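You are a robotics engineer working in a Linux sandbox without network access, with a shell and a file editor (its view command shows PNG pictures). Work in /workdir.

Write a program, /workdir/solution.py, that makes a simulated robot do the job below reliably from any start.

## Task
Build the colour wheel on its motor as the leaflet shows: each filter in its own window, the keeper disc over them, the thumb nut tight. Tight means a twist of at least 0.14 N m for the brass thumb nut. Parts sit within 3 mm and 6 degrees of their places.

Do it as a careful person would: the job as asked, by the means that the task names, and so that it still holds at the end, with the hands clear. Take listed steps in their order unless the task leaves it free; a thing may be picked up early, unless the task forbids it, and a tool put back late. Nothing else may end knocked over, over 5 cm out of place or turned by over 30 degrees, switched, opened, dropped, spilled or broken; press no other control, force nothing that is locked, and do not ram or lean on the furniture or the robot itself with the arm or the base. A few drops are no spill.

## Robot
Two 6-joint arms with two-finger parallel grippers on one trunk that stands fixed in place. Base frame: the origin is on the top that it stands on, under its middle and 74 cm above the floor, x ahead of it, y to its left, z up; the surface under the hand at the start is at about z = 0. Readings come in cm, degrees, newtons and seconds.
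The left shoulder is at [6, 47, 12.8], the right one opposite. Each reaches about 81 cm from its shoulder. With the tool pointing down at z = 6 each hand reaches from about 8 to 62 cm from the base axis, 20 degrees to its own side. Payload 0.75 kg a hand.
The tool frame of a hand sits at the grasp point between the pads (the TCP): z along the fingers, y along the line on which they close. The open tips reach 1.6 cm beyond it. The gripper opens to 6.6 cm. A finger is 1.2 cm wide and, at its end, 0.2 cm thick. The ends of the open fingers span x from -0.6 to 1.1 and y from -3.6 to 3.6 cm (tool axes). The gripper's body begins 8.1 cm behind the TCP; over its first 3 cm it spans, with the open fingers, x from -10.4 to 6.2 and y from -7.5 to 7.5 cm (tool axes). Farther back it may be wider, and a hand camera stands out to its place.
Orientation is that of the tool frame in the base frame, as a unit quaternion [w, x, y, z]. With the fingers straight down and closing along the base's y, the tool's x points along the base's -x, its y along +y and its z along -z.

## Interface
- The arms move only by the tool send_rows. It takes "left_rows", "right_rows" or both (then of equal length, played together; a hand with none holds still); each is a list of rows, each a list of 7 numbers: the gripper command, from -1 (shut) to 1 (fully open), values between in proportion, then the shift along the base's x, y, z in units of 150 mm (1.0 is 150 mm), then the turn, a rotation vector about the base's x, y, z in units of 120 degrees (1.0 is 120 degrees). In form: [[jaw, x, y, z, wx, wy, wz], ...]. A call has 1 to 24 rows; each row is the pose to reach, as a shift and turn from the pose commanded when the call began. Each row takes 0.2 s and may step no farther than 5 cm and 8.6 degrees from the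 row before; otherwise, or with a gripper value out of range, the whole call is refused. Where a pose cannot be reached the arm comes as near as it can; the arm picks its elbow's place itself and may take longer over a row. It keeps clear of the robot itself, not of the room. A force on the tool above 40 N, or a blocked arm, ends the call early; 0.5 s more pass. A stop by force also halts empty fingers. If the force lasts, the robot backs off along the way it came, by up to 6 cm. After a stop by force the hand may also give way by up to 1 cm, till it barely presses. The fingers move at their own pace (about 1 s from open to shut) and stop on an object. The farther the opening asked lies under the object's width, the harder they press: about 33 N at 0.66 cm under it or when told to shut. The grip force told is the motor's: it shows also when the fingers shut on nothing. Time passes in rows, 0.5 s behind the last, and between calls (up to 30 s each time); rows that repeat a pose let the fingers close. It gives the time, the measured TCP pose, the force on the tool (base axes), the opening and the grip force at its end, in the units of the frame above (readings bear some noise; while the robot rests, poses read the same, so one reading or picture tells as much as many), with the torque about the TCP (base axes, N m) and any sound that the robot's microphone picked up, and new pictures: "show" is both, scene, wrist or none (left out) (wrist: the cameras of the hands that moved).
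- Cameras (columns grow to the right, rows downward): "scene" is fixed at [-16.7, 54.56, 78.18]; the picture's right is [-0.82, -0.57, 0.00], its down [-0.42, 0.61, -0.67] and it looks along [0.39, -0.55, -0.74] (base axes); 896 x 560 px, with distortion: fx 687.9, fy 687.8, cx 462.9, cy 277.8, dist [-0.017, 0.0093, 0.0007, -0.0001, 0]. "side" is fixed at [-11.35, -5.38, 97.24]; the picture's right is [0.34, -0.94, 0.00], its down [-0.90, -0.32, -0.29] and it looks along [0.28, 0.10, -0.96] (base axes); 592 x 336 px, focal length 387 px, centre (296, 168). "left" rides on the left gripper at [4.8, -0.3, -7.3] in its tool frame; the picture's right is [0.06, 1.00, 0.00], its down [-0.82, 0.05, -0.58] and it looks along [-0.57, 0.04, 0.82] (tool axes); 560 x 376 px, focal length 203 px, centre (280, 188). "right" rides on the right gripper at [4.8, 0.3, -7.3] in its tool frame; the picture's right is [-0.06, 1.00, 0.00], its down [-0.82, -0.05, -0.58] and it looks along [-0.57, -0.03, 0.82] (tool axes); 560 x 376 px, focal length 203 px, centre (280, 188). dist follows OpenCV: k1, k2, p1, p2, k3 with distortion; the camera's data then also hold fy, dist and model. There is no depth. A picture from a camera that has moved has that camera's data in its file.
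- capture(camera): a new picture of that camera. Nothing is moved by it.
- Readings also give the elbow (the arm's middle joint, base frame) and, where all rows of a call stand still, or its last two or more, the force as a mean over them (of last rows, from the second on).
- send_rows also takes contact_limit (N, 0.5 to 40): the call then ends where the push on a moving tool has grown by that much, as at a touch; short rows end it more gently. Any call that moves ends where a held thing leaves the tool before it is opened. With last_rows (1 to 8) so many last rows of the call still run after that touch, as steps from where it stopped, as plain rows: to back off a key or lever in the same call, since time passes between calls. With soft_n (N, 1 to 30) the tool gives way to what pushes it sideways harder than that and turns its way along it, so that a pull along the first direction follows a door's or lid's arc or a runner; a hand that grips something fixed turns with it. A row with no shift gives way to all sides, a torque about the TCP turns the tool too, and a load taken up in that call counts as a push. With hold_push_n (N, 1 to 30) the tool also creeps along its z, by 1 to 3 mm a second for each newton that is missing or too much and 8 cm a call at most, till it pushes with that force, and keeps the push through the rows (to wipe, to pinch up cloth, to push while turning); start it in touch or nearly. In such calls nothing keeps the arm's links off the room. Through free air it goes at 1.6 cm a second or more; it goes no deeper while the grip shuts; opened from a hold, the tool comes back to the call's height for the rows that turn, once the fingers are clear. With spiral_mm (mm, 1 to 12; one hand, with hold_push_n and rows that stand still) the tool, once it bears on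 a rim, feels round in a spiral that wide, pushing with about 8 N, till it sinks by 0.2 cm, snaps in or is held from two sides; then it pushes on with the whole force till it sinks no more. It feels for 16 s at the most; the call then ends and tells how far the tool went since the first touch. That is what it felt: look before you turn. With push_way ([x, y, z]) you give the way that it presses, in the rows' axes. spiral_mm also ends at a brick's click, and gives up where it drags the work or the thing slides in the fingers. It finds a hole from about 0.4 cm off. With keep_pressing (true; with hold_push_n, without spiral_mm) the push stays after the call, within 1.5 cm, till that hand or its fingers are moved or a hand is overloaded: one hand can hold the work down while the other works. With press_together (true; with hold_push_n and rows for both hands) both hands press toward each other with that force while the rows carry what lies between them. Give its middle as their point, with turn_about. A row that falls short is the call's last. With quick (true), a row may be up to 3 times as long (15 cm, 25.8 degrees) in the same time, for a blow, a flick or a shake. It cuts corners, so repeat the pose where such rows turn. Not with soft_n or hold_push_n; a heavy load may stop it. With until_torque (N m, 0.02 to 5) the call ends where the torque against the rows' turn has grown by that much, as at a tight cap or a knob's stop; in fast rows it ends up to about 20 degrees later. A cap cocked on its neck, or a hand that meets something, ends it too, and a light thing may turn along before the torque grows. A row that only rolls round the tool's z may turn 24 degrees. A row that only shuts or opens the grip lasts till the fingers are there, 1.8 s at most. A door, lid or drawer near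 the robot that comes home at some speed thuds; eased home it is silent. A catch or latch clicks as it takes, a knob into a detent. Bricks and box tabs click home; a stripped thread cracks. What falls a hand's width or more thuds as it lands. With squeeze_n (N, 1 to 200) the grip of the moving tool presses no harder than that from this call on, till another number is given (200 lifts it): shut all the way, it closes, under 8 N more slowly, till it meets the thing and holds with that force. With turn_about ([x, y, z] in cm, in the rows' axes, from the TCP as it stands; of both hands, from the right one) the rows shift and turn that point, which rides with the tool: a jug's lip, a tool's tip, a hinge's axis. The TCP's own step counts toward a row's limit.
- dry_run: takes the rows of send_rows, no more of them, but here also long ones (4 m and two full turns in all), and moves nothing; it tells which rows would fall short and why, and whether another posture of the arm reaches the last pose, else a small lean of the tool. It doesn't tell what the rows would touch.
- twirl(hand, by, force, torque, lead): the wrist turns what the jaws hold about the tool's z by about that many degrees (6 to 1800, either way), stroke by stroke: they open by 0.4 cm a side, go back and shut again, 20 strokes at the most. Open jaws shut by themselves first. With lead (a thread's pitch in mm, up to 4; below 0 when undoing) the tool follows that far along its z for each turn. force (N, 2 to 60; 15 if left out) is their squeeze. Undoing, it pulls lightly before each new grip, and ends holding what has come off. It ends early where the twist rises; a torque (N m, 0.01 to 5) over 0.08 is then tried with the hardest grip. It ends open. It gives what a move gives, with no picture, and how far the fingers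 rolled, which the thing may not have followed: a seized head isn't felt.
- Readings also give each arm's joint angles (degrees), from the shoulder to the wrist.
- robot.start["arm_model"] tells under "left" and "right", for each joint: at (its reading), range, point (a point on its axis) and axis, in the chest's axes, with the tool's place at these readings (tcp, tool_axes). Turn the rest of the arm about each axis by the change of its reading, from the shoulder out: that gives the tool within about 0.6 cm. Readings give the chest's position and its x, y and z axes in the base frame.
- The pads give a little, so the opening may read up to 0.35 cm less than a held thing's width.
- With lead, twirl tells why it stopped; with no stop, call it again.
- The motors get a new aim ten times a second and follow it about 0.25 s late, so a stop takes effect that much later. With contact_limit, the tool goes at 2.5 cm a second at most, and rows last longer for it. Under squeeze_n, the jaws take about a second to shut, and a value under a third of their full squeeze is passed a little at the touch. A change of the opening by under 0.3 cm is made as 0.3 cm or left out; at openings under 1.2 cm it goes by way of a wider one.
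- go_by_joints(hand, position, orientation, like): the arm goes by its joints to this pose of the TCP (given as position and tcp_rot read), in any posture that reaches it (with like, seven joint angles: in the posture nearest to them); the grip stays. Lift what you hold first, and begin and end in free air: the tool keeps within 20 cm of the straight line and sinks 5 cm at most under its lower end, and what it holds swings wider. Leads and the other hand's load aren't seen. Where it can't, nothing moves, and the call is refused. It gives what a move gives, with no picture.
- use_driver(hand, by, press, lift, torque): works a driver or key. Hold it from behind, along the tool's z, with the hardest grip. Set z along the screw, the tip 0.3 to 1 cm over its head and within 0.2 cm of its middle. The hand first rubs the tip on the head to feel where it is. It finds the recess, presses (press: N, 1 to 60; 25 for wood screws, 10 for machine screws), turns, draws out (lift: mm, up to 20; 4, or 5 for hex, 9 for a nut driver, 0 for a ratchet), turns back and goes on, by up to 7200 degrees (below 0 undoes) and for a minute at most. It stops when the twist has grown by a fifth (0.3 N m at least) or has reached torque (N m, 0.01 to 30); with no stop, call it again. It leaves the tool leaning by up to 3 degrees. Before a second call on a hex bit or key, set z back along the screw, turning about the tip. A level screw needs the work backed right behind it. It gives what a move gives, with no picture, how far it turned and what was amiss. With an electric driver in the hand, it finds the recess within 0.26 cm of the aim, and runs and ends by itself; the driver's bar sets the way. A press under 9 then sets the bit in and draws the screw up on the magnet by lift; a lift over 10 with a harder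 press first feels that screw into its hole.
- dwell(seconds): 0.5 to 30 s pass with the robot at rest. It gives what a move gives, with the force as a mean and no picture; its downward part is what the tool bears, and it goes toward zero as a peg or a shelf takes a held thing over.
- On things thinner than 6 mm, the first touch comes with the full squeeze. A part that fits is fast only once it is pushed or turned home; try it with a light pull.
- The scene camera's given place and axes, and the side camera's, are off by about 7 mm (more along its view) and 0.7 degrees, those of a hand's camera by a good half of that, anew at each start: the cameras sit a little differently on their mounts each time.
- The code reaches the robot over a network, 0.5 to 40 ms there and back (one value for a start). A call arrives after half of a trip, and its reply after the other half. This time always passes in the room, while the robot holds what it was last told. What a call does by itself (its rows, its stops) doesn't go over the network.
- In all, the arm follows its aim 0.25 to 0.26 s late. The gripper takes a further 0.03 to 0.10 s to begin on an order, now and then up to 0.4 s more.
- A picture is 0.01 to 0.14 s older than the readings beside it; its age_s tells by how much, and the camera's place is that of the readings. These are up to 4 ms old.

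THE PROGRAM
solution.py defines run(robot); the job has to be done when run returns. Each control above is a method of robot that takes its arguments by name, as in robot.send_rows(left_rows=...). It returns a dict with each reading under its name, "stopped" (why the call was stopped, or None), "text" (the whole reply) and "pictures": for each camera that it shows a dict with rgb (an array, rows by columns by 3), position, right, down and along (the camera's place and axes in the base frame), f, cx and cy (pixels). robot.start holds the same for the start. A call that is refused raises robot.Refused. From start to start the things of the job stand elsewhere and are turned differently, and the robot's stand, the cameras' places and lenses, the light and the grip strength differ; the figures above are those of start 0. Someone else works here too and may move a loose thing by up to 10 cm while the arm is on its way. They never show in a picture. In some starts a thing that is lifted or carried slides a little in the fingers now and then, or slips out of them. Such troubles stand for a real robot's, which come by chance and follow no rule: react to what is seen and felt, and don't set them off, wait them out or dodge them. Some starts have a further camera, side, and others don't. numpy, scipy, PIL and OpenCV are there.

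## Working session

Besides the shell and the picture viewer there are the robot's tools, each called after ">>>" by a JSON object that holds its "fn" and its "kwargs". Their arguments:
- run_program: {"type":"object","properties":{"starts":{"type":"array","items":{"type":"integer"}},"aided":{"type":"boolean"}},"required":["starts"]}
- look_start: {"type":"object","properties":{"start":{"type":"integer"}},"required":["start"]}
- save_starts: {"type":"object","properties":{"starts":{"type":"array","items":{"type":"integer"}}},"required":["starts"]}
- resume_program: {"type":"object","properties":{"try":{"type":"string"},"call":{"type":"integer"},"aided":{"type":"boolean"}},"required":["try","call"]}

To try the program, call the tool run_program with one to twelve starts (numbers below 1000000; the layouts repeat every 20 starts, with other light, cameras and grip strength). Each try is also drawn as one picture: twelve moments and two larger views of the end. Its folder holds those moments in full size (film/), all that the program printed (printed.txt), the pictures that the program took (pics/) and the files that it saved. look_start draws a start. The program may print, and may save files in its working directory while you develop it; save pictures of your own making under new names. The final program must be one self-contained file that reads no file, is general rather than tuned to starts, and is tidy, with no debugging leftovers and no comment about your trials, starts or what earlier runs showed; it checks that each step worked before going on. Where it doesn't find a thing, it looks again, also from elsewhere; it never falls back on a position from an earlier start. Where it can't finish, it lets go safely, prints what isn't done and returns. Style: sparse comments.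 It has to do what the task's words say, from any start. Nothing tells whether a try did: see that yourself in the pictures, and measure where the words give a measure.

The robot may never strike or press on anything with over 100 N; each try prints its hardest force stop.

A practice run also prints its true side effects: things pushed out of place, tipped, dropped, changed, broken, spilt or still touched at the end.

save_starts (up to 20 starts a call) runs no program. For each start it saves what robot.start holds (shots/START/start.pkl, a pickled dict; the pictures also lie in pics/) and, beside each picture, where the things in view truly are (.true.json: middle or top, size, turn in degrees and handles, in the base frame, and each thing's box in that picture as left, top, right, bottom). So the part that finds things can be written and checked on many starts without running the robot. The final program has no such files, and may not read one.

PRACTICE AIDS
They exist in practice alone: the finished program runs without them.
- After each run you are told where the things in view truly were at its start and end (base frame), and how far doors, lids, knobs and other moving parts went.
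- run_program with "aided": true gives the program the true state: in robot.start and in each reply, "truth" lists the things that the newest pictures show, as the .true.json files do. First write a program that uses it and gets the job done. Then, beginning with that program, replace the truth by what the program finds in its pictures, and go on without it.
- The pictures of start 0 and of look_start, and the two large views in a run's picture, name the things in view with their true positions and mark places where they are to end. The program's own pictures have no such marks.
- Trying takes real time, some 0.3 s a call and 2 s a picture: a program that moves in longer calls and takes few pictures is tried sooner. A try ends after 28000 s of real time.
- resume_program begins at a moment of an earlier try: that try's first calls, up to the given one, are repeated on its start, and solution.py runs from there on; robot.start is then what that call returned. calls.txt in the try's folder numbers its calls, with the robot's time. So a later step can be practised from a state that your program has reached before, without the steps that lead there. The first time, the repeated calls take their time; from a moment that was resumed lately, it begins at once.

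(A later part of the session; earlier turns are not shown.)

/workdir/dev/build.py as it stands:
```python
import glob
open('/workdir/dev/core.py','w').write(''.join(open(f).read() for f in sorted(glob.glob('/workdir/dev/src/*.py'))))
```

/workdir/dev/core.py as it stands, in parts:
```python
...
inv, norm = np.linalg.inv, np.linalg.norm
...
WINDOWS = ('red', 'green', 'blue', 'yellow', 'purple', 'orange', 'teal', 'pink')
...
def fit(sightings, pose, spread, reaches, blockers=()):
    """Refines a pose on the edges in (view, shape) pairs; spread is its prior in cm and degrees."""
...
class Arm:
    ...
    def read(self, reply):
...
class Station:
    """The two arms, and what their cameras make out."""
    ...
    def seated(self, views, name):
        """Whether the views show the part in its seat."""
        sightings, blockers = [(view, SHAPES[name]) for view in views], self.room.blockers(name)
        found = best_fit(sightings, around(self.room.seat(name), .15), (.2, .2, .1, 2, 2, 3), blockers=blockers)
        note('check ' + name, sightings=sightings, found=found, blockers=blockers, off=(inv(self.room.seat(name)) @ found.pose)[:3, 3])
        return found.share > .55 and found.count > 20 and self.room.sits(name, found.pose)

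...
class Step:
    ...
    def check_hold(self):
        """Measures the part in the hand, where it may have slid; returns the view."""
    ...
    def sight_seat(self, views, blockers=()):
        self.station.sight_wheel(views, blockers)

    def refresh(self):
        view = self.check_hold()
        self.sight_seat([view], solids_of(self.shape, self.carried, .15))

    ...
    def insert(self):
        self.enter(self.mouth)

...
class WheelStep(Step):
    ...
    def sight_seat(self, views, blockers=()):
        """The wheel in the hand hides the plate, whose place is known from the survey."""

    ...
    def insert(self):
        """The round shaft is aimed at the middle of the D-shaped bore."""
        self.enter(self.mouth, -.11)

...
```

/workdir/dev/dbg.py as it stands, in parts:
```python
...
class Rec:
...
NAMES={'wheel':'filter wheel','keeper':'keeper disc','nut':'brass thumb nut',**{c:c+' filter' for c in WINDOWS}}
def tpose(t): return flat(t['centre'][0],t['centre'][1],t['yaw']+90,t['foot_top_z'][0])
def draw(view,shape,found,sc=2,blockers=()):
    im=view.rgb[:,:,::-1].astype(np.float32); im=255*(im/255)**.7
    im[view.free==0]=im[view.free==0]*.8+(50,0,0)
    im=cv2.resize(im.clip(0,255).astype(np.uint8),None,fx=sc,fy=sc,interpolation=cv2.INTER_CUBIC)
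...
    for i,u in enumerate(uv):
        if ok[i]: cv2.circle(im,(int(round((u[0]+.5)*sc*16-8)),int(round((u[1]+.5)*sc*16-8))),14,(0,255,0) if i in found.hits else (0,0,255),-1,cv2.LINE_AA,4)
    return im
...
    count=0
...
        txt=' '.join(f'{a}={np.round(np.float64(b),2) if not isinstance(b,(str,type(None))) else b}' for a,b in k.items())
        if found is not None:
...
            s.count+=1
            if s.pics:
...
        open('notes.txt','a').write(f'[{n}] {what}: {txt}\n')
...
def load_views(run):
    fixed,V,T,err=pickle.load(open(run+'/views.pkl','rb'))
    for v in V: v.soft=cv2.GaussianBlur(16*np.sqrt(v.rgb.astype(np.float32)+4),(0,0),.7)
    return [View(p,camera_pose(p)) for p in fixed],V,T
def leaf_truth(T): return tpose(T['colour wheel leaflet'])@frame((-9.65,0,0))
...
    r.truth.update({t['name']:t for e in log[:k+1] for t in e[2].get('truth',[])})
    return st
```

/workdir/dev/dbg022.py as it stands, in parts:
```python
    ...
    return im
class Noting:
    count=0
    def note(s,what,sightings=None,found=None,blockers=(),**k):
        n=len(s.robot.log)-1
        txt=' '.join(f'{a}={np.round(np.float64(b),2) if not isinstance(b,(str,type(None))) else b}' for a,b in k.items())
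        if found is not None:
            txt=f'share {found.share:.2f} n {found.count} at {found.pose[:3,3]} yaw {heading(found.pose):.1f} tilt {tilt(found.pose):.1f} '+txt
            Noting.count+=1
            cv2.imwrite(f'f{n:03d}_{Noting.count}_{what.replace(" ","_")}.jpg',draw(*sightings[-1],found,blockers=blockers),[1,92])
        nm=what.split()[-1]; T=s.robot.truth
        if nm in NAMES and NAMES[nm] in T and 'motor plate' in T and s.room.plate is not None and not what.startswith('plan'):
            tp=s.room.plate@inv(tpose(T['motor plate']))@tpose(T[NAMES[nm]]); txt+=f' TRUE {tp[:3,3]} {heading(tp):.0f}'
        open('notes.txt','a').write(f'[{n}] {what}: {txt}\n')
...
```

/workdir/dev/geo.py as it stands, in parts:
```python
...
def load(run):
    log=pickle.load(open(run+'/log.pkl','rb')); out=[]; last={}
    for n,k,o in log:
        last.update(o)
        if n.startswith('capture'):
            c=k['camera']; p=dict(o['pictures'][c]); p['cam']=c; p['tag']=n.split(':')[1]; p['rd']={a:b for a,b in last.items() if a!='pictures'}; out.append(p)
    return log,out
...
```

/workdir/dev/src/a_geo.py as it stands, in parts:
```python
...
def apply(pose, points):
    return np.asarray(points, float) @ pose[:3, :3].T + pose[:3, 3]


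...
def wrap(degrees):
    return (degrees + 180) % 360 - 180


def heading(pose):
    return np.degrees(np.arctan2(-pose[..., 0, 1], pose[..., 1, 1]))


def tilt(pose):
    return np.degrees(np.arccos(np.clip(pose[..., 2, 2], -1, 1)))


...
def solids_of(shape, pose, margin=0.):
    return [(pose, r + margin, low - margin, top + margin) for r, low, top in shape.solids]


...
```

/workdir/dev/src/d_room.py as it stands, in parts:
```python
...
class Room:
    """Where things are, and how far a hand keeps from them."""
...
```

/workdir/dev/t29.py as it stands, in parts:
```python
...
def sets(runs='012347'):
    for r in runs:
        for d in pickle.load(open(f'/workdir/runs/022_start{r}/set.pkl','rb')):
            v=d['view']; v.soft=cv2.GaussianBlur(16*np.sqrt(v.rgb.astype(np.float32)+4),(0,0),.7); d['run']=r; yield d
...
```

```bash
cd /workdir; ls dev/src; wc -l dev/src/*; python dev/build.py; cp dev/dbg.py dev/dbg022.py; python - <<'E'
s=open('dev/dbg.py').read()
a=s.index('class Noting:'); b=s.index('def load_views')
s=s[:a]+'''def tcentre(room,T,name):
    """true centre, tilt and yaw in the working frame"""
    B=room.plate@inv(tpose(T['motor plate'] if 'plate0' not in T else T['plate0'])); t=T[NAMES[name]]
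    return apply(B,t['centre']),t.get('tilt'),wrap(t['yaw']+90+heading(B))
MID=dict(wheel=1.,keeper=.7,nut=.75)
class Noter:
    count=0
    def __init__(s,robot,station,pics=True): s.robot,s.station,s.pics=robot,station,pics; core.note=s; s.hook=None
    def __call__(s,what,sightings=None,found=None,blockers=(),all=False,step=None,**k):
        n=len(s.robot.log)-1; nm=what.split()[-1]; T=s.robot.truth; room=s.station.room
        txt=' '.join(f'{a}={np.round(np.float64(b),2) if not isinstance(b,(str,type(None))) else b}' for a,b in k.items())
        if found is not None:
            txt=f'share {found.share:.2f} n {found.count} at {apply(found.pose,(0,0,MID.get(nm,.9) if nm in NAMES else 0))} yaw {heading(found.pose):.1f} tilt {tilt(found.pose):.1f} '+txt
            s.count+=1
            if s.pics:
                ims=[draw(v,sh,fit([(v,sh)],found.pose,[1e-4]*6,(2,),blockers) if len(sightings)>1 else found,blockers=blockers) for v,sh in (sightings if all else sightings[-1:])]
                for i,im in enumerate(ims): cv2.imwrite(f'f{n:03d}_{s.count}{"abcdef"[i] if all else ""}_{what.replace(" ","_")}.jpg',im,[1,88])
        if nm in NAMES and NAMES[nm] in T and 'motor plate' in T and room.plate is not None and not what.startswith('plan'):
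            c,t,y=tcentre(room,T,nm); txt+=f' TRUE {c} yaw {y:.0f} tilt {t}'
        open('notes.txt','a').write(f'[{n}] {what}: {txt}\\n')
        if s.hook: s.hook(what,step)
'''+s[b:]
a=s.index('def dump(')
s=s[:a]+'''def dump(st,name='job.pkl'):
    pickle.dump(dict(room=st.room,arms=[{k:v for k,v in a.__dict__.items() if k!='robot'} for a in st.arms]),open(name,'wb'))
def restore(st,name,robot):
    d=pickle.load(open(name,'rb')); st.room=d['room']
    for k,v in (('base',np.eye(4)),('mounted',set())): st.room.__dict__.setdefault(k,v)
    for a,s in zip(st.arms,d['arms']): a.__dict__.update(s); a.read(robot.start)
def resumed(r,run,k,job):
    """Station for resume_program at call k of a run; r is a Rec."""
    log=pickle.load(open(f'/workdir/runs/{run}/log.pkl','rb')); r.start=log[0][2]; st=Station(r)
    r.start={a:b for e in log[:k+1] for a,b in e[2].items()}; restore(st,f'/workdir/runs/{run}/{job}',r)
    r.truth.update({t['name']:t for e in log[:k+1] for t in e[2].get('truth',[])})
    return st
'''
open('dev/dbg.py','w').write(s)
E
cat > dev/t31.py <<'E'
import sys,os; sys.path.insert(0,'/workdir/dev')
from t29 import *
class R: start=pickle.load(open('/workdir/shots/0/start.pkl','rb'))
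st=Station(R()); last={}
def nt(what,found=None,**k): last[what.split()[0]]=found
core.note=nt
os.makedirs('/tmp/w',exist_ok=True)
class A: width=3
E=[]
for d in sets(sys.argv[1]):
    name=d['name']
    if d['true'] is None: continue
    st.room=room=Room(); room.plate=d['plate']; room.parts=dict(d['parts'])
    room.mounted={n for n,p in room.parts.items() if p[2,3]>4 and n!=name}
    step=(FilterStep if name in WINDOWS else WheelStep if name=='wheel' else NutStep if name=='nut' else Step)(st,name)
    v=d['view']; last.clear(); t=time.process_time(); out=f"{d['run']} {d['k']:3d} {d['kind']:6s} {name:6s}"
    if d['kind']=='held':
        a=A(); a.pose=d['tool']; a.look=lambda:v; step.arm=a; step.held=d['held']
        try: step.refresh() if d['true'][0][2]>5 else step.check_hold()
        except Trouble as e: out+=' TROUBLE'
        f=last['held']
    else:
        step.sight_seat([v],solids_of(step.shape,step.seat,.15)); out+=' OK ' if st.seated([v],name) else ' NO '; f=last['check']
    err=apply(f.pose,(0,0,MID.get(name,.9)))-d['true'][0]
    out+=f' sh {f.share:.2f} n {f.count:3d} err {err} tilt {tilt(f.pose):.0f}/{d["true"][1]}'
    if 'sight' in last and name!='nut':
        w=last['sight']; e=apply(w.pose,(0,0,1))-d['wheel'][0]
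        out+=f' | wheel sh {w.share:.2f} n {w.count:3d} err {e} tilt {tilt(w.pose):.0f}/{d["wheel"][1]} yaw {heading(w.pose)-d["wheel"][2]:.1f}'
    if d['true'][0][2]>5 or f.share<.65: print(out,f'{time.process_time()-t:.1f}s')
E
python dev/t31.py 012 > /tmp/o1 2>&1 & python dev/t31.py 347 > /tmp/o2 2>&1; wait; cat /tmp/o1 /tmp/o2
```

```text
a_geo.py
b_view.py
c_arm.py
d_room.py
e_station.py
f_job.py
  194 dev/src/a_geo.py
  259 dev/src/b_view.py
  239 dev/src/c_arm.py
  168 dev/src/d_room.py
  225 dev/src/e_station.py
  410 dev/src/f_job.py
 1495 total
0  80 held   wheel  sh 0.81 n 163 err [0.   0.02 0.1 ] tilt 1/2 0.1s
1  80 held   wheel  sh 0.88 n 167 err [0.04 0.06 0.06] tilt 1/1 0.0s
1  84 held   wheel  sh 0.88 n 165 err [-0.06  0.05  0.12] tilt 1/1 0.0s
1  95 seated wheel  OK  sh 0.87 n 173 err [0.05 0.07 0.16] tilt 0/0 0.1s
1 106 held   yellow sh 0.78 n  85 err [0.04 0.01 0.1 ] tilt 1/1 | wheel sh 0.98 n  87 err [ 0.01 -0.02  0.12] tilt 0/0 yaw -0.1 0.1s
1 113 seated yellow OK  sh 0.87 n  73 err [-0.02 -0.05  0.13] tilt 0/0 | wheel sh 0.97 n 104 err [-0.05  0.02  0.11] tilt 0/0 yaw 0.1 0.1s
1 125 held   blue   sh 0.75 n  79 err [ 0.01 -0.01  0.09] tilt 1/1 | wheel sh 0.91 n 121 err [-0.01 -0.03  0.08] tilt 0/0 yaw 0.0 0.1s
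1 132 seated blue   OK  sh 1.00 n  84 err [ 0.05 -0.    0.04] tilt 4/4 | wheel sh 0.90 n 131 err [ 0.02 -0.06  0.1 ] tilt 4/4 yaw -0.2 0.2s
1 178 held   green  sh 0.79 n  84 err [ 0.03 -0.09  0.11] tilt 1/1 | wheel sh 0.90 n 108 err [ 0.   -0.09  0.09] tilt 4/4 yaw -0.2 0.1s
1 186 seated green  OK  sh 1.00 n  84 err [ 0.04 -0.1   0.07] tilt 5/6 | wheel sh 0.88 n 137 err [ 0.03 -0.11  0.07] tilt 6/6 yaw 0.1 0.2s
1 233 held   red    sh 0.84 n  92 err [ 0.07 -0.06 -0.04] tilt 2/1 | wheel sh 0.91 n 111 err [0.04 0.   0.06] tilt 6/6 yaw 0.1 0.1s
1 242 seated red    OK  sh 0.99 n  83 err [-0.01  0.02  0.13] tilt 1/0 | wheel sh 0.81 n 110 err [0.03 0.07 0.1 ] tilt 0/0 yaw 0.4 0.1s
1 254 held   pink   sh 0.82 n  88 err [ 0.01 -0.01  0.09] tilt 0/1 | wheel sh 0.78 n  70 err [-0.01 -0.03  0.06] tilt 0/0 yaw 0.5 0.1s
1 267 seated pink   OK  sh 0.90 n  76 err [-0.04 -0.09  0.18] tilt 1/0 | wheel sh 0.80 n  89 err [ 0.   -0.08  0.09] tilt 0/0 yaw -0.2 0.1s
1 278 held   teal   sh 0.78 n  81 err [ 0.   -0.03  0.14] tilt 1/1 | wheel sh 0.92 n  55 err [-0.   -0.04  0.08] tilt 0/0 yaw 0.2 0.0s
1 285 seated teal   OK  sh 0.95 n  80 err [ 0.03 -0.01  0.15] tilt 1/0 | wheel sh 0.90 n  62 err [-0.01 -0.05  0.09] tilt 0/0 yaw -0.1 0.1s
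1 296 held   orange sh 0.85 n  88 err [0.01 0.04 0.11] tilt 2/1 | wheel sh 0.87 n  80 err [-0.03 -0.04  0.1 ] tilt 0/0 yaw -0.5 0.0s
1 311 seated orange OK  sh 0.99 n  83 err [0.06 0.03 0.15] tilt 1/0 | wheel sh 0.81 n  77 err [-0.    0.03  0.12] tilt 0/0 yaw -0.0 0.1s
1 322 held   purple sh 0.79 n  85 err [0.05 0.06 0.16] tilt 2/1 | wheel sh 0.95 n  59 err [-0.03  0.01  0.13] tilt 0/0 yaw 0.3 0.1s
1 334 seated purple OK  sh 0.94 n  79 err [0.01 0.03 0.13] tilt 0/0 | wheel sh 0.96 n  66 err [-0.02 -0.01  0.11] tilt 0/0 yaw 0.2 0.1s
1 347 held   keeper sh 0.78 n  66 err [0.04 0.08 0.16] tilt 1/1 | wheel sh 0.89 n  34 err [-0.04  0.07  0.05] tilt 0/0 yaw 0.5 0.0s
1 355 seated keeper OK  sh 0.84 n  64 err [0.02 0.05 0.11] tilt 0/0 | wheel sh 0.70 n  43 err [-0.02  0.09  0.07] tilt 0/0 yaw 0.4 0.1s
1 367 held   nut    sh 0.83 n  70 err [0.03 0.03 0.08] tilt 0/0 0.0s
1 496 seated nut    OK  sh 0.86 n  71 err [ 0.08 -0.03  0.29] tilt 2/0 0.1s
2  79 held   wheel  sh 0.85 n 168 err [-0.03  0.    0.13] tilt 1/0 0.0s
2  88 held   wheel  sh 0.86 n 169 err [0.04 0.03 0.09] tilt 1/1 0.0s
2  99 seated wheel  OK  sh 0.84 n 172 err [-0.03  0.07  0.06] tilt 0/0 0.1s
2 108 held   yellow sh 0.63 n  66 err [ 0.11 -0.08 -0.06] tilt 1/0 0.1s
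2 110 held   yellow sh 0.70 n  74 err [-0.06 -0.1   0.12] tilt 1/1 | wheel sh 0.86 n 126 err [-0.02 -0.02  0.03] tilt 0/0 yaw 0.2 0.1s
2 118 seated yellow OK  sh 0.84 n  91 err [-0.01 -0.12  0.23] tilt 1/0 | wheel sh 0.87 n 141 err [-0.03 -0.04  0.03] tilt 0/0 yaw -0.2 0.1s
2 129 held   blue   sh 0.83 n  87 err [-0.02 -0.12  0.07] tilt 2/1 | wheel sh 0.80 n 105 err [-0.05 -0.06  0.  ] tilt 0/0 yaw -0.4 0.1s
2 138 seated blue   OK  sh 0.87 n  82 err [ 0.03 -0.03  0.16] tilt 5/5 | wheel sh 0.82 n 113 err [-0.02 -0.08  0.03] tilt 6/5 yaw 0.3 0.2s
2 149 held   green  sh 0.69 n  74 err [-0.08 -0.06  0.  ] tilt 2/2 | wheel sh 0.80 n  87 err [-0.03 -0.11  0.04] tilt 5/5 yaw 0.4 0.2s
2 157 seated green  OK  sh 0.92 n  77 err [-0.01 -0.02  0.04] tilt 7/6 | wheel sh 0.77 n  98 err [-0.  -0.1  0. ] tilt 7/6 yaw 0.0 0.2s
2 204 held   red    sh 0.71 n  74 err [-0.01 -0.12  0.08] tilt 2/2 | wheel sh 0.73 n  85 err [-0.05 -0.1   0.01] tilt 6/6 yaw 0.2 0.2s
2 216 seated red    OK  sh 0.83 n  70 err [ 0.02 -0.11  0.12] tilt 7/7 | wheel sh 0.69 n  97 err [-0.03 -0.1   0.02] tilt 7/7 yaw 0.3 0.2s
2 227 held   pink   sh 0.74 n  78 err [ 0.01 -0.06  0.07] tilt 1/1 | wheel sh 0.77 n  74 err [-0.06 -0.11  0.03] tilt 7/7 yaw -0.0 0.1s
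2 236 seated pink   OK  sh 0.81 n  72 err [-0.08 -0.14  0.16] tilt 1/0 | wheel sh 0.83 n  96 err [-0.02 -0.08  0.01] tilt 0/0 yaw 0.5 0.1s
2 248 held   teal   sh 0.73 n  80 err [-0.06  0.04  0.06] tilt 3/1 | wheel sh 0.87 n  78 err [-0.05 -0.05  0.06] tilt 0/0 yaw 0.9 0.1s
2 259 seated teal   NO  sh 0.52 n  44 err [-0.08 -0.2  -0.26] tilt 2/33 | wheel sh 0.89 n  84 err [-0.03 -0.04  0.05] tilt 0/0 yaw 0.0 0.1s
2 271 held   orange sh 0.76 n  80 err [ 0.07 -0.08  0.03] tilt 2/1 | wheel sh 0.89 n  62 err [-0.03 -0.07  0.06] tilt 0/0 yaw 0.3 0.1s
2 284 seated orange OK  sh 0.87 n  73 err [ 0.02 -0.13  0.12] tilt 3/0 | wheel sh 0.88 n  57 err [-0.06 -0.06  0.07] tilt 0/0 yaw 0.3 0.1s
2 295 held   purple sh 0.77 n  79 err [-0.05 -0.09  0.04] tilt 1/2 | wheel sh 0.73 n  54 err [-0.06 -0.11 -0.04] tilt 0/0 yaw 0.4 0.1s
2 305 held   purple sh 0.73 n  77 err [-0.03 -0.04  0.03] tilt 0/1 | wheel sh 0.71 n  53 err [-0.06 -0.08  0.01] tilt 0/0 yaw 5.3 0.1s
2 315 held   purple sh 0.85 n  88 err [-0.06 -0.08  0.09] tilt 1/1 | wheel sh 0.70 n  53 err [-0.06 -0.1  -0.01] tilt 0/0 yaw 5.4 0.1s
2 320 held   purple sh 0.78 n  81 err [-0.03 -0.05  0.04] tilt 0/1 | wheel sh 0.73 n  52 err [-0.03 -0.1   0.02] tilt 0/0 yaw -0.1 0.1s
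2 330 held   purple sh 0.79 n  82 err [-0.04 -0.07  0.13] tilt 1/0 | wheel sh 0.72 n  52 err [-0.03 -0.07  0.03] tilt 0/0 yaw 0.0 0.1s
2 337 held   purple sh 0.76 n  79 err [ 0.03 -0.12  0.13] tilt 0/1 | wheel sh 0.70 n  54 err [-0.05 -0.07  0.04] tilt 0/0 yaw 5.8 0.1s
2 348 seated purple OK  sh 0.94 n  79 err [ 0.04 -0.03  0.07] tilt 1/0 | wheel sh 0.76 n  67 err [-0.04 -0.11  0.01] tilt 0/0 yaw 2.5 0.2s
2 361 held   keeper sh 0.76 n  64 err [0.05 0.03 0.09] tilt 0/1 | wheel sh 0.85 n  29 err [-0.04  0.02  0.03] tilt 0/0 yaw 3.6 0.0s
2 372 seated keeper NO  sh 0.73 n  58 err [ 0.   -0.    0.17] tilt 4/4 | wheel sh 0.70 n  38 err [-0.02  0.01  0.03] tilt 0/0 yaw 0.3 0.1s
3  79 held   wheel  sh 0.68 n 125 err [-0.02 -0.1   0.05] tilt 0/0 0.1s
3  82 held   wheel  sh 0.74 n 135 err [-0.07 -0.02  0.07] tilt 1/1 0.0s
3  90 seated wheel  OK  sh 0.67 n 131 err [ 0.   -0.04 -0.04] tilt 0/0 0.1s
3 102 held   yellow sh 0.88 n  94 err [-0.02 -0.04  0.09] tilt 1/0 | wheel sh 0.91 n 143 err [-0.03 -0.1   0.1 ] tilt 0/0 yaw 0.6 0.1s
3 109 seated yellow OK  sh 0.96 n  81 err [-0.01 -0.06  0.16] tilt 1/0 | wheel sh 0.90 n 155 err [-0.07 -0.04  0.09] tilt 0/0 yaw -0.0 0.1s
3 121 held   blue   sh 0.84 n  91 err [-0.09 -0.1   0.14] tilt 2/2 | wheel sh 0.78 n  95 err [-0.08 -0.09  0.07] tilt 0/0 yaw -0.3 0.1s
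3 129 seated blue   OK  sh 0.99 n  83 err [-0.01 -0.02  0.08] tilt 5/5 | wheel sh 0.89 n 123 err [-0.04 -0.11  0.13] tilt 5/5 yaw 0.0 0.2s
3 140 held   green  sh 0.86 n  92 err [-0.   -0.01  0.07] tilt 1/1 | wheel sh 0.86 n  97 err [-0.04 -0.07  0.13] tilt 5/5 yaw -0.0 0.1s
3 147 seated green  OK  sh 1.00 n  84 err [0.01 0.03 0.05] tilt 6/7 | wheel sh 0.86 n 106 err [-0.07 -0.08  0.14] tilt 7/7 yaw 0.4 0.2s
3 193 held   red    sh 0.78 n  83 err [ 0.01 -0.04  0.1 ] tilt 3/1 | wheel sh 0.80 n  76 err [-0.04 -0.09  0.11] tilt 7/7 yaw 0.2 0.1s
3 200 seated red    OK  sh 0.90 n  76 err [ 0.01 -0.01  0.17] tilt 8/8 | wheel sh 0.82 n  94 err [-0.06 -0.06  0.14] tilt 8/8 yaw 0.6 0.2s
3 247 held   pink   sh 0.86 n  90 err [-0.01 -0.03  0.04] tilt 1/1 | wheel sh 0.83 n 121 err [-0.03 -0.08  0.13] tilt 8/8 yaw 0.4 0.1s
3 258 seated pink   OK  sh 0.90 n  76 err [ 0.04 -0.1   0.15] tilt 1/0 | wheel sh 0.85 n 130 err [ 0.02 -0.08  0.11] tilt 0/0 yaw -0.5 0.1s
3 271 held   teal   sh 0.83 n  88 err [-0.05 -0.05  0.14] tilt 5/2 | wheel sh 0.67 n  90 err [-0.02 -0.04  0.04] tilt 0/0 yaw -0.1 0.1s
3 280 seated teal   OK  sh 0.79 n  84 err [-0.07  0.04  0.28] tilt 1/0 | wheel sh 0.66 n 102 err [-0.03 -0.07  0.03] tilt 0/0 yaw 0.5 0.1s
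3 292 held   orange sh 0.81 n  87 err [ 0.03 -0.01  0.07] tilt 1/1 | wheel sh 0.65 n  85 err [ 0.02 -0.11  0.09] tilt 0/0 yaw -0.1 0.1s
3 306 seated orange OK  sh 0.94 n  79 err [-0.04 -0.12  0.11] tilt 1/0 | wheel sh 0.66 n  92 err [-0.01 -0.11  0.1 ] tilt 0/0 yaw 0.1 0.1s
3 320 held   purple sh 0.85 n  89 err [-0.02 -0.03  0.12] tilt 1/1 | wheel sh 0.72 n  79 err [-0.02 -0.09  0.07] tilt 0/0 yaw 0.1 0.1s
3 333 seated purple OK  sh 0.93 n  78 err [-0.02 -0.07  0.15] tilt 1/0 | wheel sh 0.69 n  81 err [-0.04 -0.08  0.08] tilt 0/0 yaw -0.1 0.1s
3 378 held   keeper sh 0.73 n  62 err [-0.01 -0.04  0.14] tilt 1/1 | wheel sh 0.76 n  34 err [-0.03 -0.05  0.02] tilt 0/0 yaw 2.5 0.1s
3 386 seated keeper OK  sh 0.64 n  50 err [-0.04 -0.05  0.04] tilt 1/0 | wheel sh 0.54 n  43 err [-0.07 -0.05  0.01] tilt 0/0 yaw -0.8 0.1s
3 398 held   nut    sh 0.87 n  69 err [0.1  0.03 0.08] tilt 1/1 0.0s
3 407 held   nut    sh 0.89 n  70 err [-0.    0.05  0.07] tilt 1/1 0.0s
3 565 seated nut    OK  sh 0.71 n  60 err [-0.02 -0.    0.15] tilt 1/0 0.0s
4  81 held   wheel  sh 0.75 n 140 err [-0.03  0.02  0.08] tilt 1/1 0.0s
4  88 held   wheel  sh 0.72 n 134 err [-0.02 -0.03  0.03] tilt 1/1 0.0s
4 102 seated wheel  OK  sh 0.64 n 127 err [-0.02 -0.01 -0.  ] tilt 0/0 0.1s
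4 114 held   yellow sh 0.87 n  86 err [-0.02 -0.09  0.  ] tilt 3/3 | wheel sh 0.81 n 106 err [ 0.03 -0.04  0.07] tilt 0/0 yaw -0.3 0.1s
4 122 seated yellow OK  sh 1.00 n  84 err [-0.02 -0.05  0.15] tilt 1/0 | wheel sh 0.83 n 113 err [-0.06 -0.01  0.07] tilt 0/0 yaw 0.4 0.1s
4 134 held   blue   sh 0.83 n  87 err [-0.03 -0.1   0.1 ] tilt 2/1 | wheel sh 0.84 n 107 err [-0.06 -0.06  0.07] tilt 0/0 yaw 0.3 0.1s
4 142 seated blue   OK  sh 0.99 n  83 err [ 0.04 -0.01 -0.02] tilt 5/5 | wheel sh 0.85 n 116 err [-0.03 -0.07  0.1 ] tilt 6/5 yaw 0.3 0.2s
4 187 held   green  sh 0.76 n  79 err [ 0.04 -0.01  0.02] tilt 2/1 | wheel sh 0.92 n 117 err [-0.01 -0.08  0.12] tilt 5/5 yaw 0.5 0.1s
4 208 seated green  OK  sh 0.98 n  82 err [-0.04 -0.07  0.11] tilt 1/0 | wheel sh 0.84 n 125 err [-0.04 -0.05  0.06] tilt 0/0 yaw -0.1 0.1s
4 221 held   red    sh 0.77 n  82 err [-0.04 -0.07  0.06] tilt 1/1 | wheel sh 0.81 n  87 err [-0.02 -0.04  0.07] tilt 0/0 yaw -0.3 0.1s
4 235 seated red    OK  sh 1.00 n  84 err [ 0.03 -0.09  0.02] tilt 6/7 | wheel sh 0.77 n  96 err [-0.01 -0.11  0.04] tilt 6/7 yaw 0.2 0.2s
4 280 held   pink   sh 0.79 n  82 err [-0.03 -0.06  0.03] tilt 1/1 | wheel sh 0.79 n  85 err [-0.08 -0.11  0.09] tilt 7/7 yaw -0.2 0.1s
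4 292 seated pink   OK  sh 0.90 n  76 err [-0.12 -0.17  0.21] tilt 0/0 | wheel sh 0.78 n  91 err [-0.06 -0.11  0.08] tilt 0/0 yaw -0.5 0.1s
4 305 held   teal   sh 0.87 n  91 err [-0.1  -0.02  0.12] tilt 1/1 | wheel sh 0.89 n  73 err [-0.07 -0.13  0.08] tilt 0/0 yaw -0.1 0.0s
4 312 seated teal   OK  sh 0.88 n  74 err [-0.03 -0.14  0.16] tilt 1/0 | wheel sh 0.83 n  70 err [-0.09 -0.1   0.1 ] tilt 0/0 yaw 0.1 0.1s
4 325 held   orange sh 0.84 n  93 err [-0.02  0.    0.12] tilt 1/1 | wheel sh 0.70 n  52 err [-0.07 -0.08  0.09] tilt 0/0 yaw 0.4 0.1s
4 333 seated orange OK  sh 0.82 n  69 err [-0.1  -0.01  0.14] tilt 0/0 | wheel sh 0.67 n  49 err [-0.09 -0.04  0.08] tilt 0/0 yaw 0.3 0.1s
4 345 held   purple sh 0.80 n  85 err [-0.07  0.03  0.06] tilt 2/1 | wheel sh 0.83 n  69 err [-0.07 -0.05  0.1 ] tilt 0/0 yaw 0.0 0.1s
4 353 held   purple sh 0.72 n  78 err [-0.04 -0.01 -0.06] tilt 1/1 | wheel sh 0.83 n  65 err [-0.08 -0.06  0.08] tilt 0/0 yaw 0.1 0.1s
4 362 held   purple sh 0.74 n  77 err [ 0.01 -0.01  0.12] tilt 3/1 | wheel sh 0.86 n  67 err [-0.05 -0.06  0.11] tilt 0/0 yaw -0.2 0.1s
4 371 seated purple OK  sh 0.82 n  69 err [-0.11 -0.01  0.1 ] tilt 2/0 | wheel sh 0.89 n  74 err [-0.08 -0.05  0.09] tilt 0/0 yaw -0.2 0.1s
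4 385 held   keeper sh 0.67 n  57 err [-0.01 -0.02  0.09] tilt 1/1 | wheel sh 0.80 n  28 err [-0.06  0.03 -0.02] tilt 0/0 yaw -0.3 0.1s
4 395 seated keeper OK  sh 0.69 n  54 err [-0.06  0.05  0.12] tilt 0/0 | wheel sh 0.60 n  44 err [-0.04  0.02 -0.02] tilt 0/0 yaw -0.5 0.1s
4 427 held   nut    sh 0.54 n  45 err [-0.01 -0.12  0.07] tilt 1/1 0.1s
4 548 seated nut    OK  sh 0.60 n  50 err [ 0.   -0.05  0.05] tilt 3/0 0.0s
7  79 held   wheel  sh 0.86 n 168 err [-0.01 -0.02  0.08] tilt 0/0 0.0s
7  83 held   wheel  sh 0.86 n 168 err [-0.01  0.02  0.05] tilt 1/0 0.0s
7  92 seated wheel  OK  sh 0.80 n 160 err [-0.02 -0.    0.04] tilt 0/0 0.1s
7 105 held   yellow sh 0.79 n  84 err [ 0.06 -0.13 -0.06] tilt 1/1 | wheel sh 0.85 n 105 err [-0.04  0.03  0.01] tilt 0/0 yaw 0.4 0.1s
7 112 seated yellow OK  sh 0.89 n  75 err [-0.08  0.    0.08] tilt 1/0 | wheel sh 0.90 n 112 err [-0.07  0.03  0.04] tilt 0/0 yaw 0.3 0.1s
7 124 held   blue   sh 0.87 n  91 err [-0.05 -0.15  0.05] tilt 3/1 | wheel sh 0.88 n 110 err [-0.08 -0.1  -0.05] tilt 0/0 yaw 0.3 0.1s
7 134 seated blue   OK  sh 0.96 n 103 err [-0.05 -0.1   0.15] tilt 7/7 | wheel sh 0.83 n 111 err [-0.02 -0.16 -0.04] tilt 7/7 yaw -0.5 0.2s
7 179 held   green  sh 0.76 n  78 err [-0.04 -0.13  0.03] tilt 3/1 | wheel sh 0.81 n  88 err [-0.04 -0.14  0.01] tilt 7/7 yaw 0.1 0.1s
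7 186 seated green  OK  sh 0.92 n  77 err [-0.04 -0.1   0.04] tilt 8/8 | wheel sh 0.77 n 105 err [-0.04 -0.14  0.02] tilt 8/8 yaw -0.0 0.2s
7 233 held   red    sh 0.70 n  73 err [-0.02 -0.13  0.13] tilt 3/2 | wheel sh 0.61 n  79 err [-0.06 -0.1   0.02] tilt 7/8 yaw 0.9 0.2s
7 243 seated red    OK  sh 0.82 n  69 err [-0.07 -0.1   0.1 ] tilt 5/8 | wheel sh 0.68 n 109 err [-0.07 -0.    0.03] tilt 8/8 yaw 0.2 0.1s
7 255 held   pink   sh 0.76 n  79 err [-0.07 -0.13  0.1 ] tilt 0/1 | wheel sh 0.68 n  72 err [-0.04 -0.05  0.04] tilt 8/8 yaw -0.5 0.1s
7 267 seated pink   OK  sh 0.87 n  94 err [-0.03 -0.1   0.21] tilt 0/0 | wheel sh 0.65 n  82 err [-0.02 -0.1   0.04] tilt 0/0 yaw 0.1 0.1s
7 278 held   teal   sh 0.68 n  71 err [-0.01 -0.03  0.06] tilt 1/1 | wheel sh 0.82 n  59 err [-0.02 -0.12  0.06] tilt 0/0 yaw 0.6 0.1s
7 285 seated teal   OK  sh 0.86 n  72 err [-0.03 -0.11  0.16] tilt 2/0 | wheel sh 0.90 n  72 err [-0.03 -0.1   0.09] tilt 0/0 yaw 0.6 0.1s
7 297 held   orange sh 0.73 n  77 err [-0.06 -0.    0.03] tilt 1/1 | wheel sh 0.73 n  74 err [ 0.   -0.1   0.03] tilt 0/0 yaw 0.1 0.1s
7 315 seated orange OK  sh 0.80 n  72 err [ 0.03 -0.09  0.13] tilt 2/0 | wheel sh 0.73 n  65 err [-0.   -0.12  0.03] tilt 0/0 yaw 0.2 0.1s
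7 328 held   purple sh 0.74 n  78 err [-0.04 -0.12  0.08] tilt 2/2 | wheel sh 0.62 n  56 err [-0.01 -0.15 -0.02] tilt 0/0 yaw 3.6 0.1s
7 342 seated purple OK  sh 0.92 n  77 err [-0.04 -0.03  0.07] tilt 2/0 | wheel sh 0.63 n  69 err [-0.03 -0.12  0.02] tilt 0/0 yaw 3.5 0.1s
7 357 held   keeper sh 0.78 n  64 err [-0.   -0.07  0.08] tilt 0/0 | wheel sh 0.76 n  25 err [-0.03 -0.02  0.01] tilt 0/0 yaw 0.6 0.1s
7 364 seated keeper OK  sh 0.77 n  60 err [-0.02  0.01  0.07] tilt 0/0 | wheel sh 0.65 n  45 err [-0.02 -0.01  0.03] tilt 0/0 yaw 0.5 0.1s
7 378 held   nut    sh 0.80 n  66 err [0.02 0.01 0.  ] tilt 0/1 0.0s
7 383 held   nut    sh 0.68 n  54 err [ 0.01 -0.08  0.07] tilt 0/2 0.1s
7 523 seated nut    OK  sh 0.67 n  56 err [ 0.01  0.   -0.03] tilt 1/0 0.0s
```

```bash
cd /workdir; ls; ls dev dev/src; wc -l dev/src/*.py dev/core.py; cat dev/build.py; cat dev/dbg.py
```

```text
dev
pics
runs
shots
solution.py
start0
dev:
D.pkl
Ts.pkl
__pycache__
a.png
b.png
ba.py
build.py
c.png
core.py
core022.py
dbg.py
dbg022.py
geo.py
kin.py
leaf.py
lib0.py
mont.py
mv.py
ov.py
ov0.png
ov1.png
ov2.png
ov3.png
ov4.png
path.py
plot.py
replay.py
rp.py
src
src022
st.py
t1.py
t10.py
t11.py
t12.py
t13.py
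t14.py
t15.py
t16.py
t17.py
t18.py
t19.py
t2.py
t20.py
t21.py
t22.py
t23.py
t24.py
t25.py
t26.py
t27.py
t28.py
t29.py
t3.py
t30.py
t31.py
t4.py
t5.py
t6.py
t7.py
t8.py
t9.py
tw.py
wrap_full.py
zoom.py

dev/src:
a_geo.py
b_view.py
c_arm.py
d_room.py
e_station.py
f_job.py
   194 dev/src/a_geo.py
   259 dev/src/b_view.py
   239 dev/src/c_arm.py
   168 dev/src/d_room.py
   225 dev/src/e_station.py
   410 dev/src/f_job.py
  1495 dev/core.py
  2990 total
import glob
open('/workdir/dev/core.py','w').write(''.join(open(f).read() for f in sorted(glob.glob('/workdir/dev/src/*.py'))))
import sys,time,pickle,cv2,numpy as np
import core
from core import *
np.set_printoptions(precision=2,suppress=True,linewidth=170)
class Rec:
    def __init__(s,r): s._r=r; s.start=r.start; s.Refused=r.Refused; s.log=[('start',{},r.start)]; s.truth={t['name']:t for t in r.start.get('truth',[])}
    def __getattr__(s,n):
        f=getattr(s._r,n)
        def g(**k):
            o=f(**k); s.log.append((n,k,o))
            for t in o.get('truth',[]): s.truth[t['name']]=t
            if o.get('stopped'): print('   STOP',len(s.log)-1,n,o['stopped'])
            return o
        return g
    def save(s): pickle.dump(s.log,open('log.pkl','wb'))
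NAMES={'wheel':'filter wheel','keeper':'keeper disc','nut':'brass thumb nut',**{c:c+' filter' for c in WINDOWS}}
def tpose(t): return flat(t['centre'][0],t['centre'][1],t['yaw']+90,t['foot_top_z'][0])
def draw(view,shape,found,sc=2,blockers=()):
    im=view.rgb[:,:,::-1].astype(np.float32); im=255*(im/255)**.7
    im[view.free==0]=im[view.free==0]*.8+(50,0,0)
    im=cv2.resize(im.clip(0,255).astype(np.uint8),None,fx=sc,fy=sc,interpolation=cv2.INTER_CUBIC)
    P=apply(found.pose,shape.edges[:,:3]); ok=view.frames(P)&view.sees(P,solids_of(shape,found.pose)+list(blockers)); uv=view.project(P)
    for i,u in enumerate(uv):
        if ok[i]: cv2.circle(im,(int(round((u[0]+.5)*sc*16-8)),int(round((u[1]+.5)*sc*16-8))),14,(0,255,0) if i in found.hits else (0,0,255),-1,cv2.LINE_AA,4)
    return im
def tcentre(room,T,name):
    """true centre, tilt and yaw in the working frame"""
    B=room.plate@inv(tpose(T['motor plate'] if 'plate0' not in T else T['plate0'])); t=T[NAMES[name]]
    return apply(B,t['centre']),t.get('tilt'),wrap(t['yaw']+90+heading(B))
MID=dict(wheel=1.,keeper=.7,nut=.75)
class Noter:
    count=0
    def __init__(s,robot,station,pics=True): s.robot,s.station,s.pics=robot,station,pics; core.note=s; s.hook=None
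    def __call__(s,what,sightings=None,found=None,blockers=(),all=False,step=None,**k):
        n=len(s.robot.log)-1; nm=what.split()[-1]; T=s.robot.truth; room=s.station.room
        txt=' '.join(f'{a}={np.round(np.float64(b),2) if not isinstance(b,(str,type(None))) else b}' for a,b in k.items())
        if found is not None:
            txt=f'share {found.share:.2f} n {found.count} at {apply(found.pose,(0,0,MID.get(nm,.9) if nm in NAMES else 0))} yaw {heading(found.pose):.1f} tilt {tilt(found.pose):.1f} '+txt
            s.count+=1
            if s.pics:
                ims=[draw(v,sh,fit([(v,sh)],found.pose,[1e-4]*6,(2,),blockers) if len(sightings)>1 else found,blockers=blockers) for v,sh in (sightings if all else sightings[-1:])]
                for i,im in enumerate(ims): cv2.imwrite(f'f{n:03d}_{s.count}{"abcdef"[i] if all else ""}_{what.replace(" ","_")}.jpg',im,[1,88])
        if nm in NAMES and NAMES[nm] in T and 'motor plate' in T and room.plate is not None and not what.startswith('plan'):
            c,t,y=tcentre(room,T,nm); txt+=f' TRUE {c} yaw {y:.0f} tilt {t}'
        open('notes.txt','a').write(f'[{n}] {what}: {txt}\n')
        if s.hook: s.hook(what,step)
def load_views(run):
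    fixed,V,T,err=pickle.load(open(run+'/views.pkl','rb'))
    for v in V: v.soft=cv2.GaussianBlur(16*np.sqrt(v.rgb.astype(np.float32)+4),(0,0),.7)
    return [View(p,camera_pose(p)) for p in fixed],V,T
def leaf_truth(T): return tpose(T['colour wheel leaflet'])@frame((-9.65,0,0))
def dump(st,name='job.pkl'):
    pickle.dump(dict(room=st.room,arms=[{k:v for k,v in a.__dict__.items() if k!='robot'} for a in st.arms]),open(name,'wb'))
def restore(st,name,robot):
    d=pickle.load(open(name,'rb')); st.room=d['room']
    for k,v in (('base',np.eye(4)),('mounted',set())): st.room.__dict__.setdefault(k,v)
    for a,s in zip(st.arms,d['arms']): a.__dict__.update(s); a.read(robot.start)
def resumed(r,run,k,job):
    """Station for resume_program at call k of a run; r is a Rec."""
    log=pickle.load(open(f'/workdir/runs/{run}/log.pkl','rb')); r.start=log[0][2]; st=Station(r)
    r.start={a:b for e in log[:k+1] for a,b in e[2].items()}; restore(st,f'/workdir/runs/{run}/{job}',r)
    r.truth.update({t['name']:t for e in log[:k+1] for t in e[2].get('truth',[])})
    return st
```

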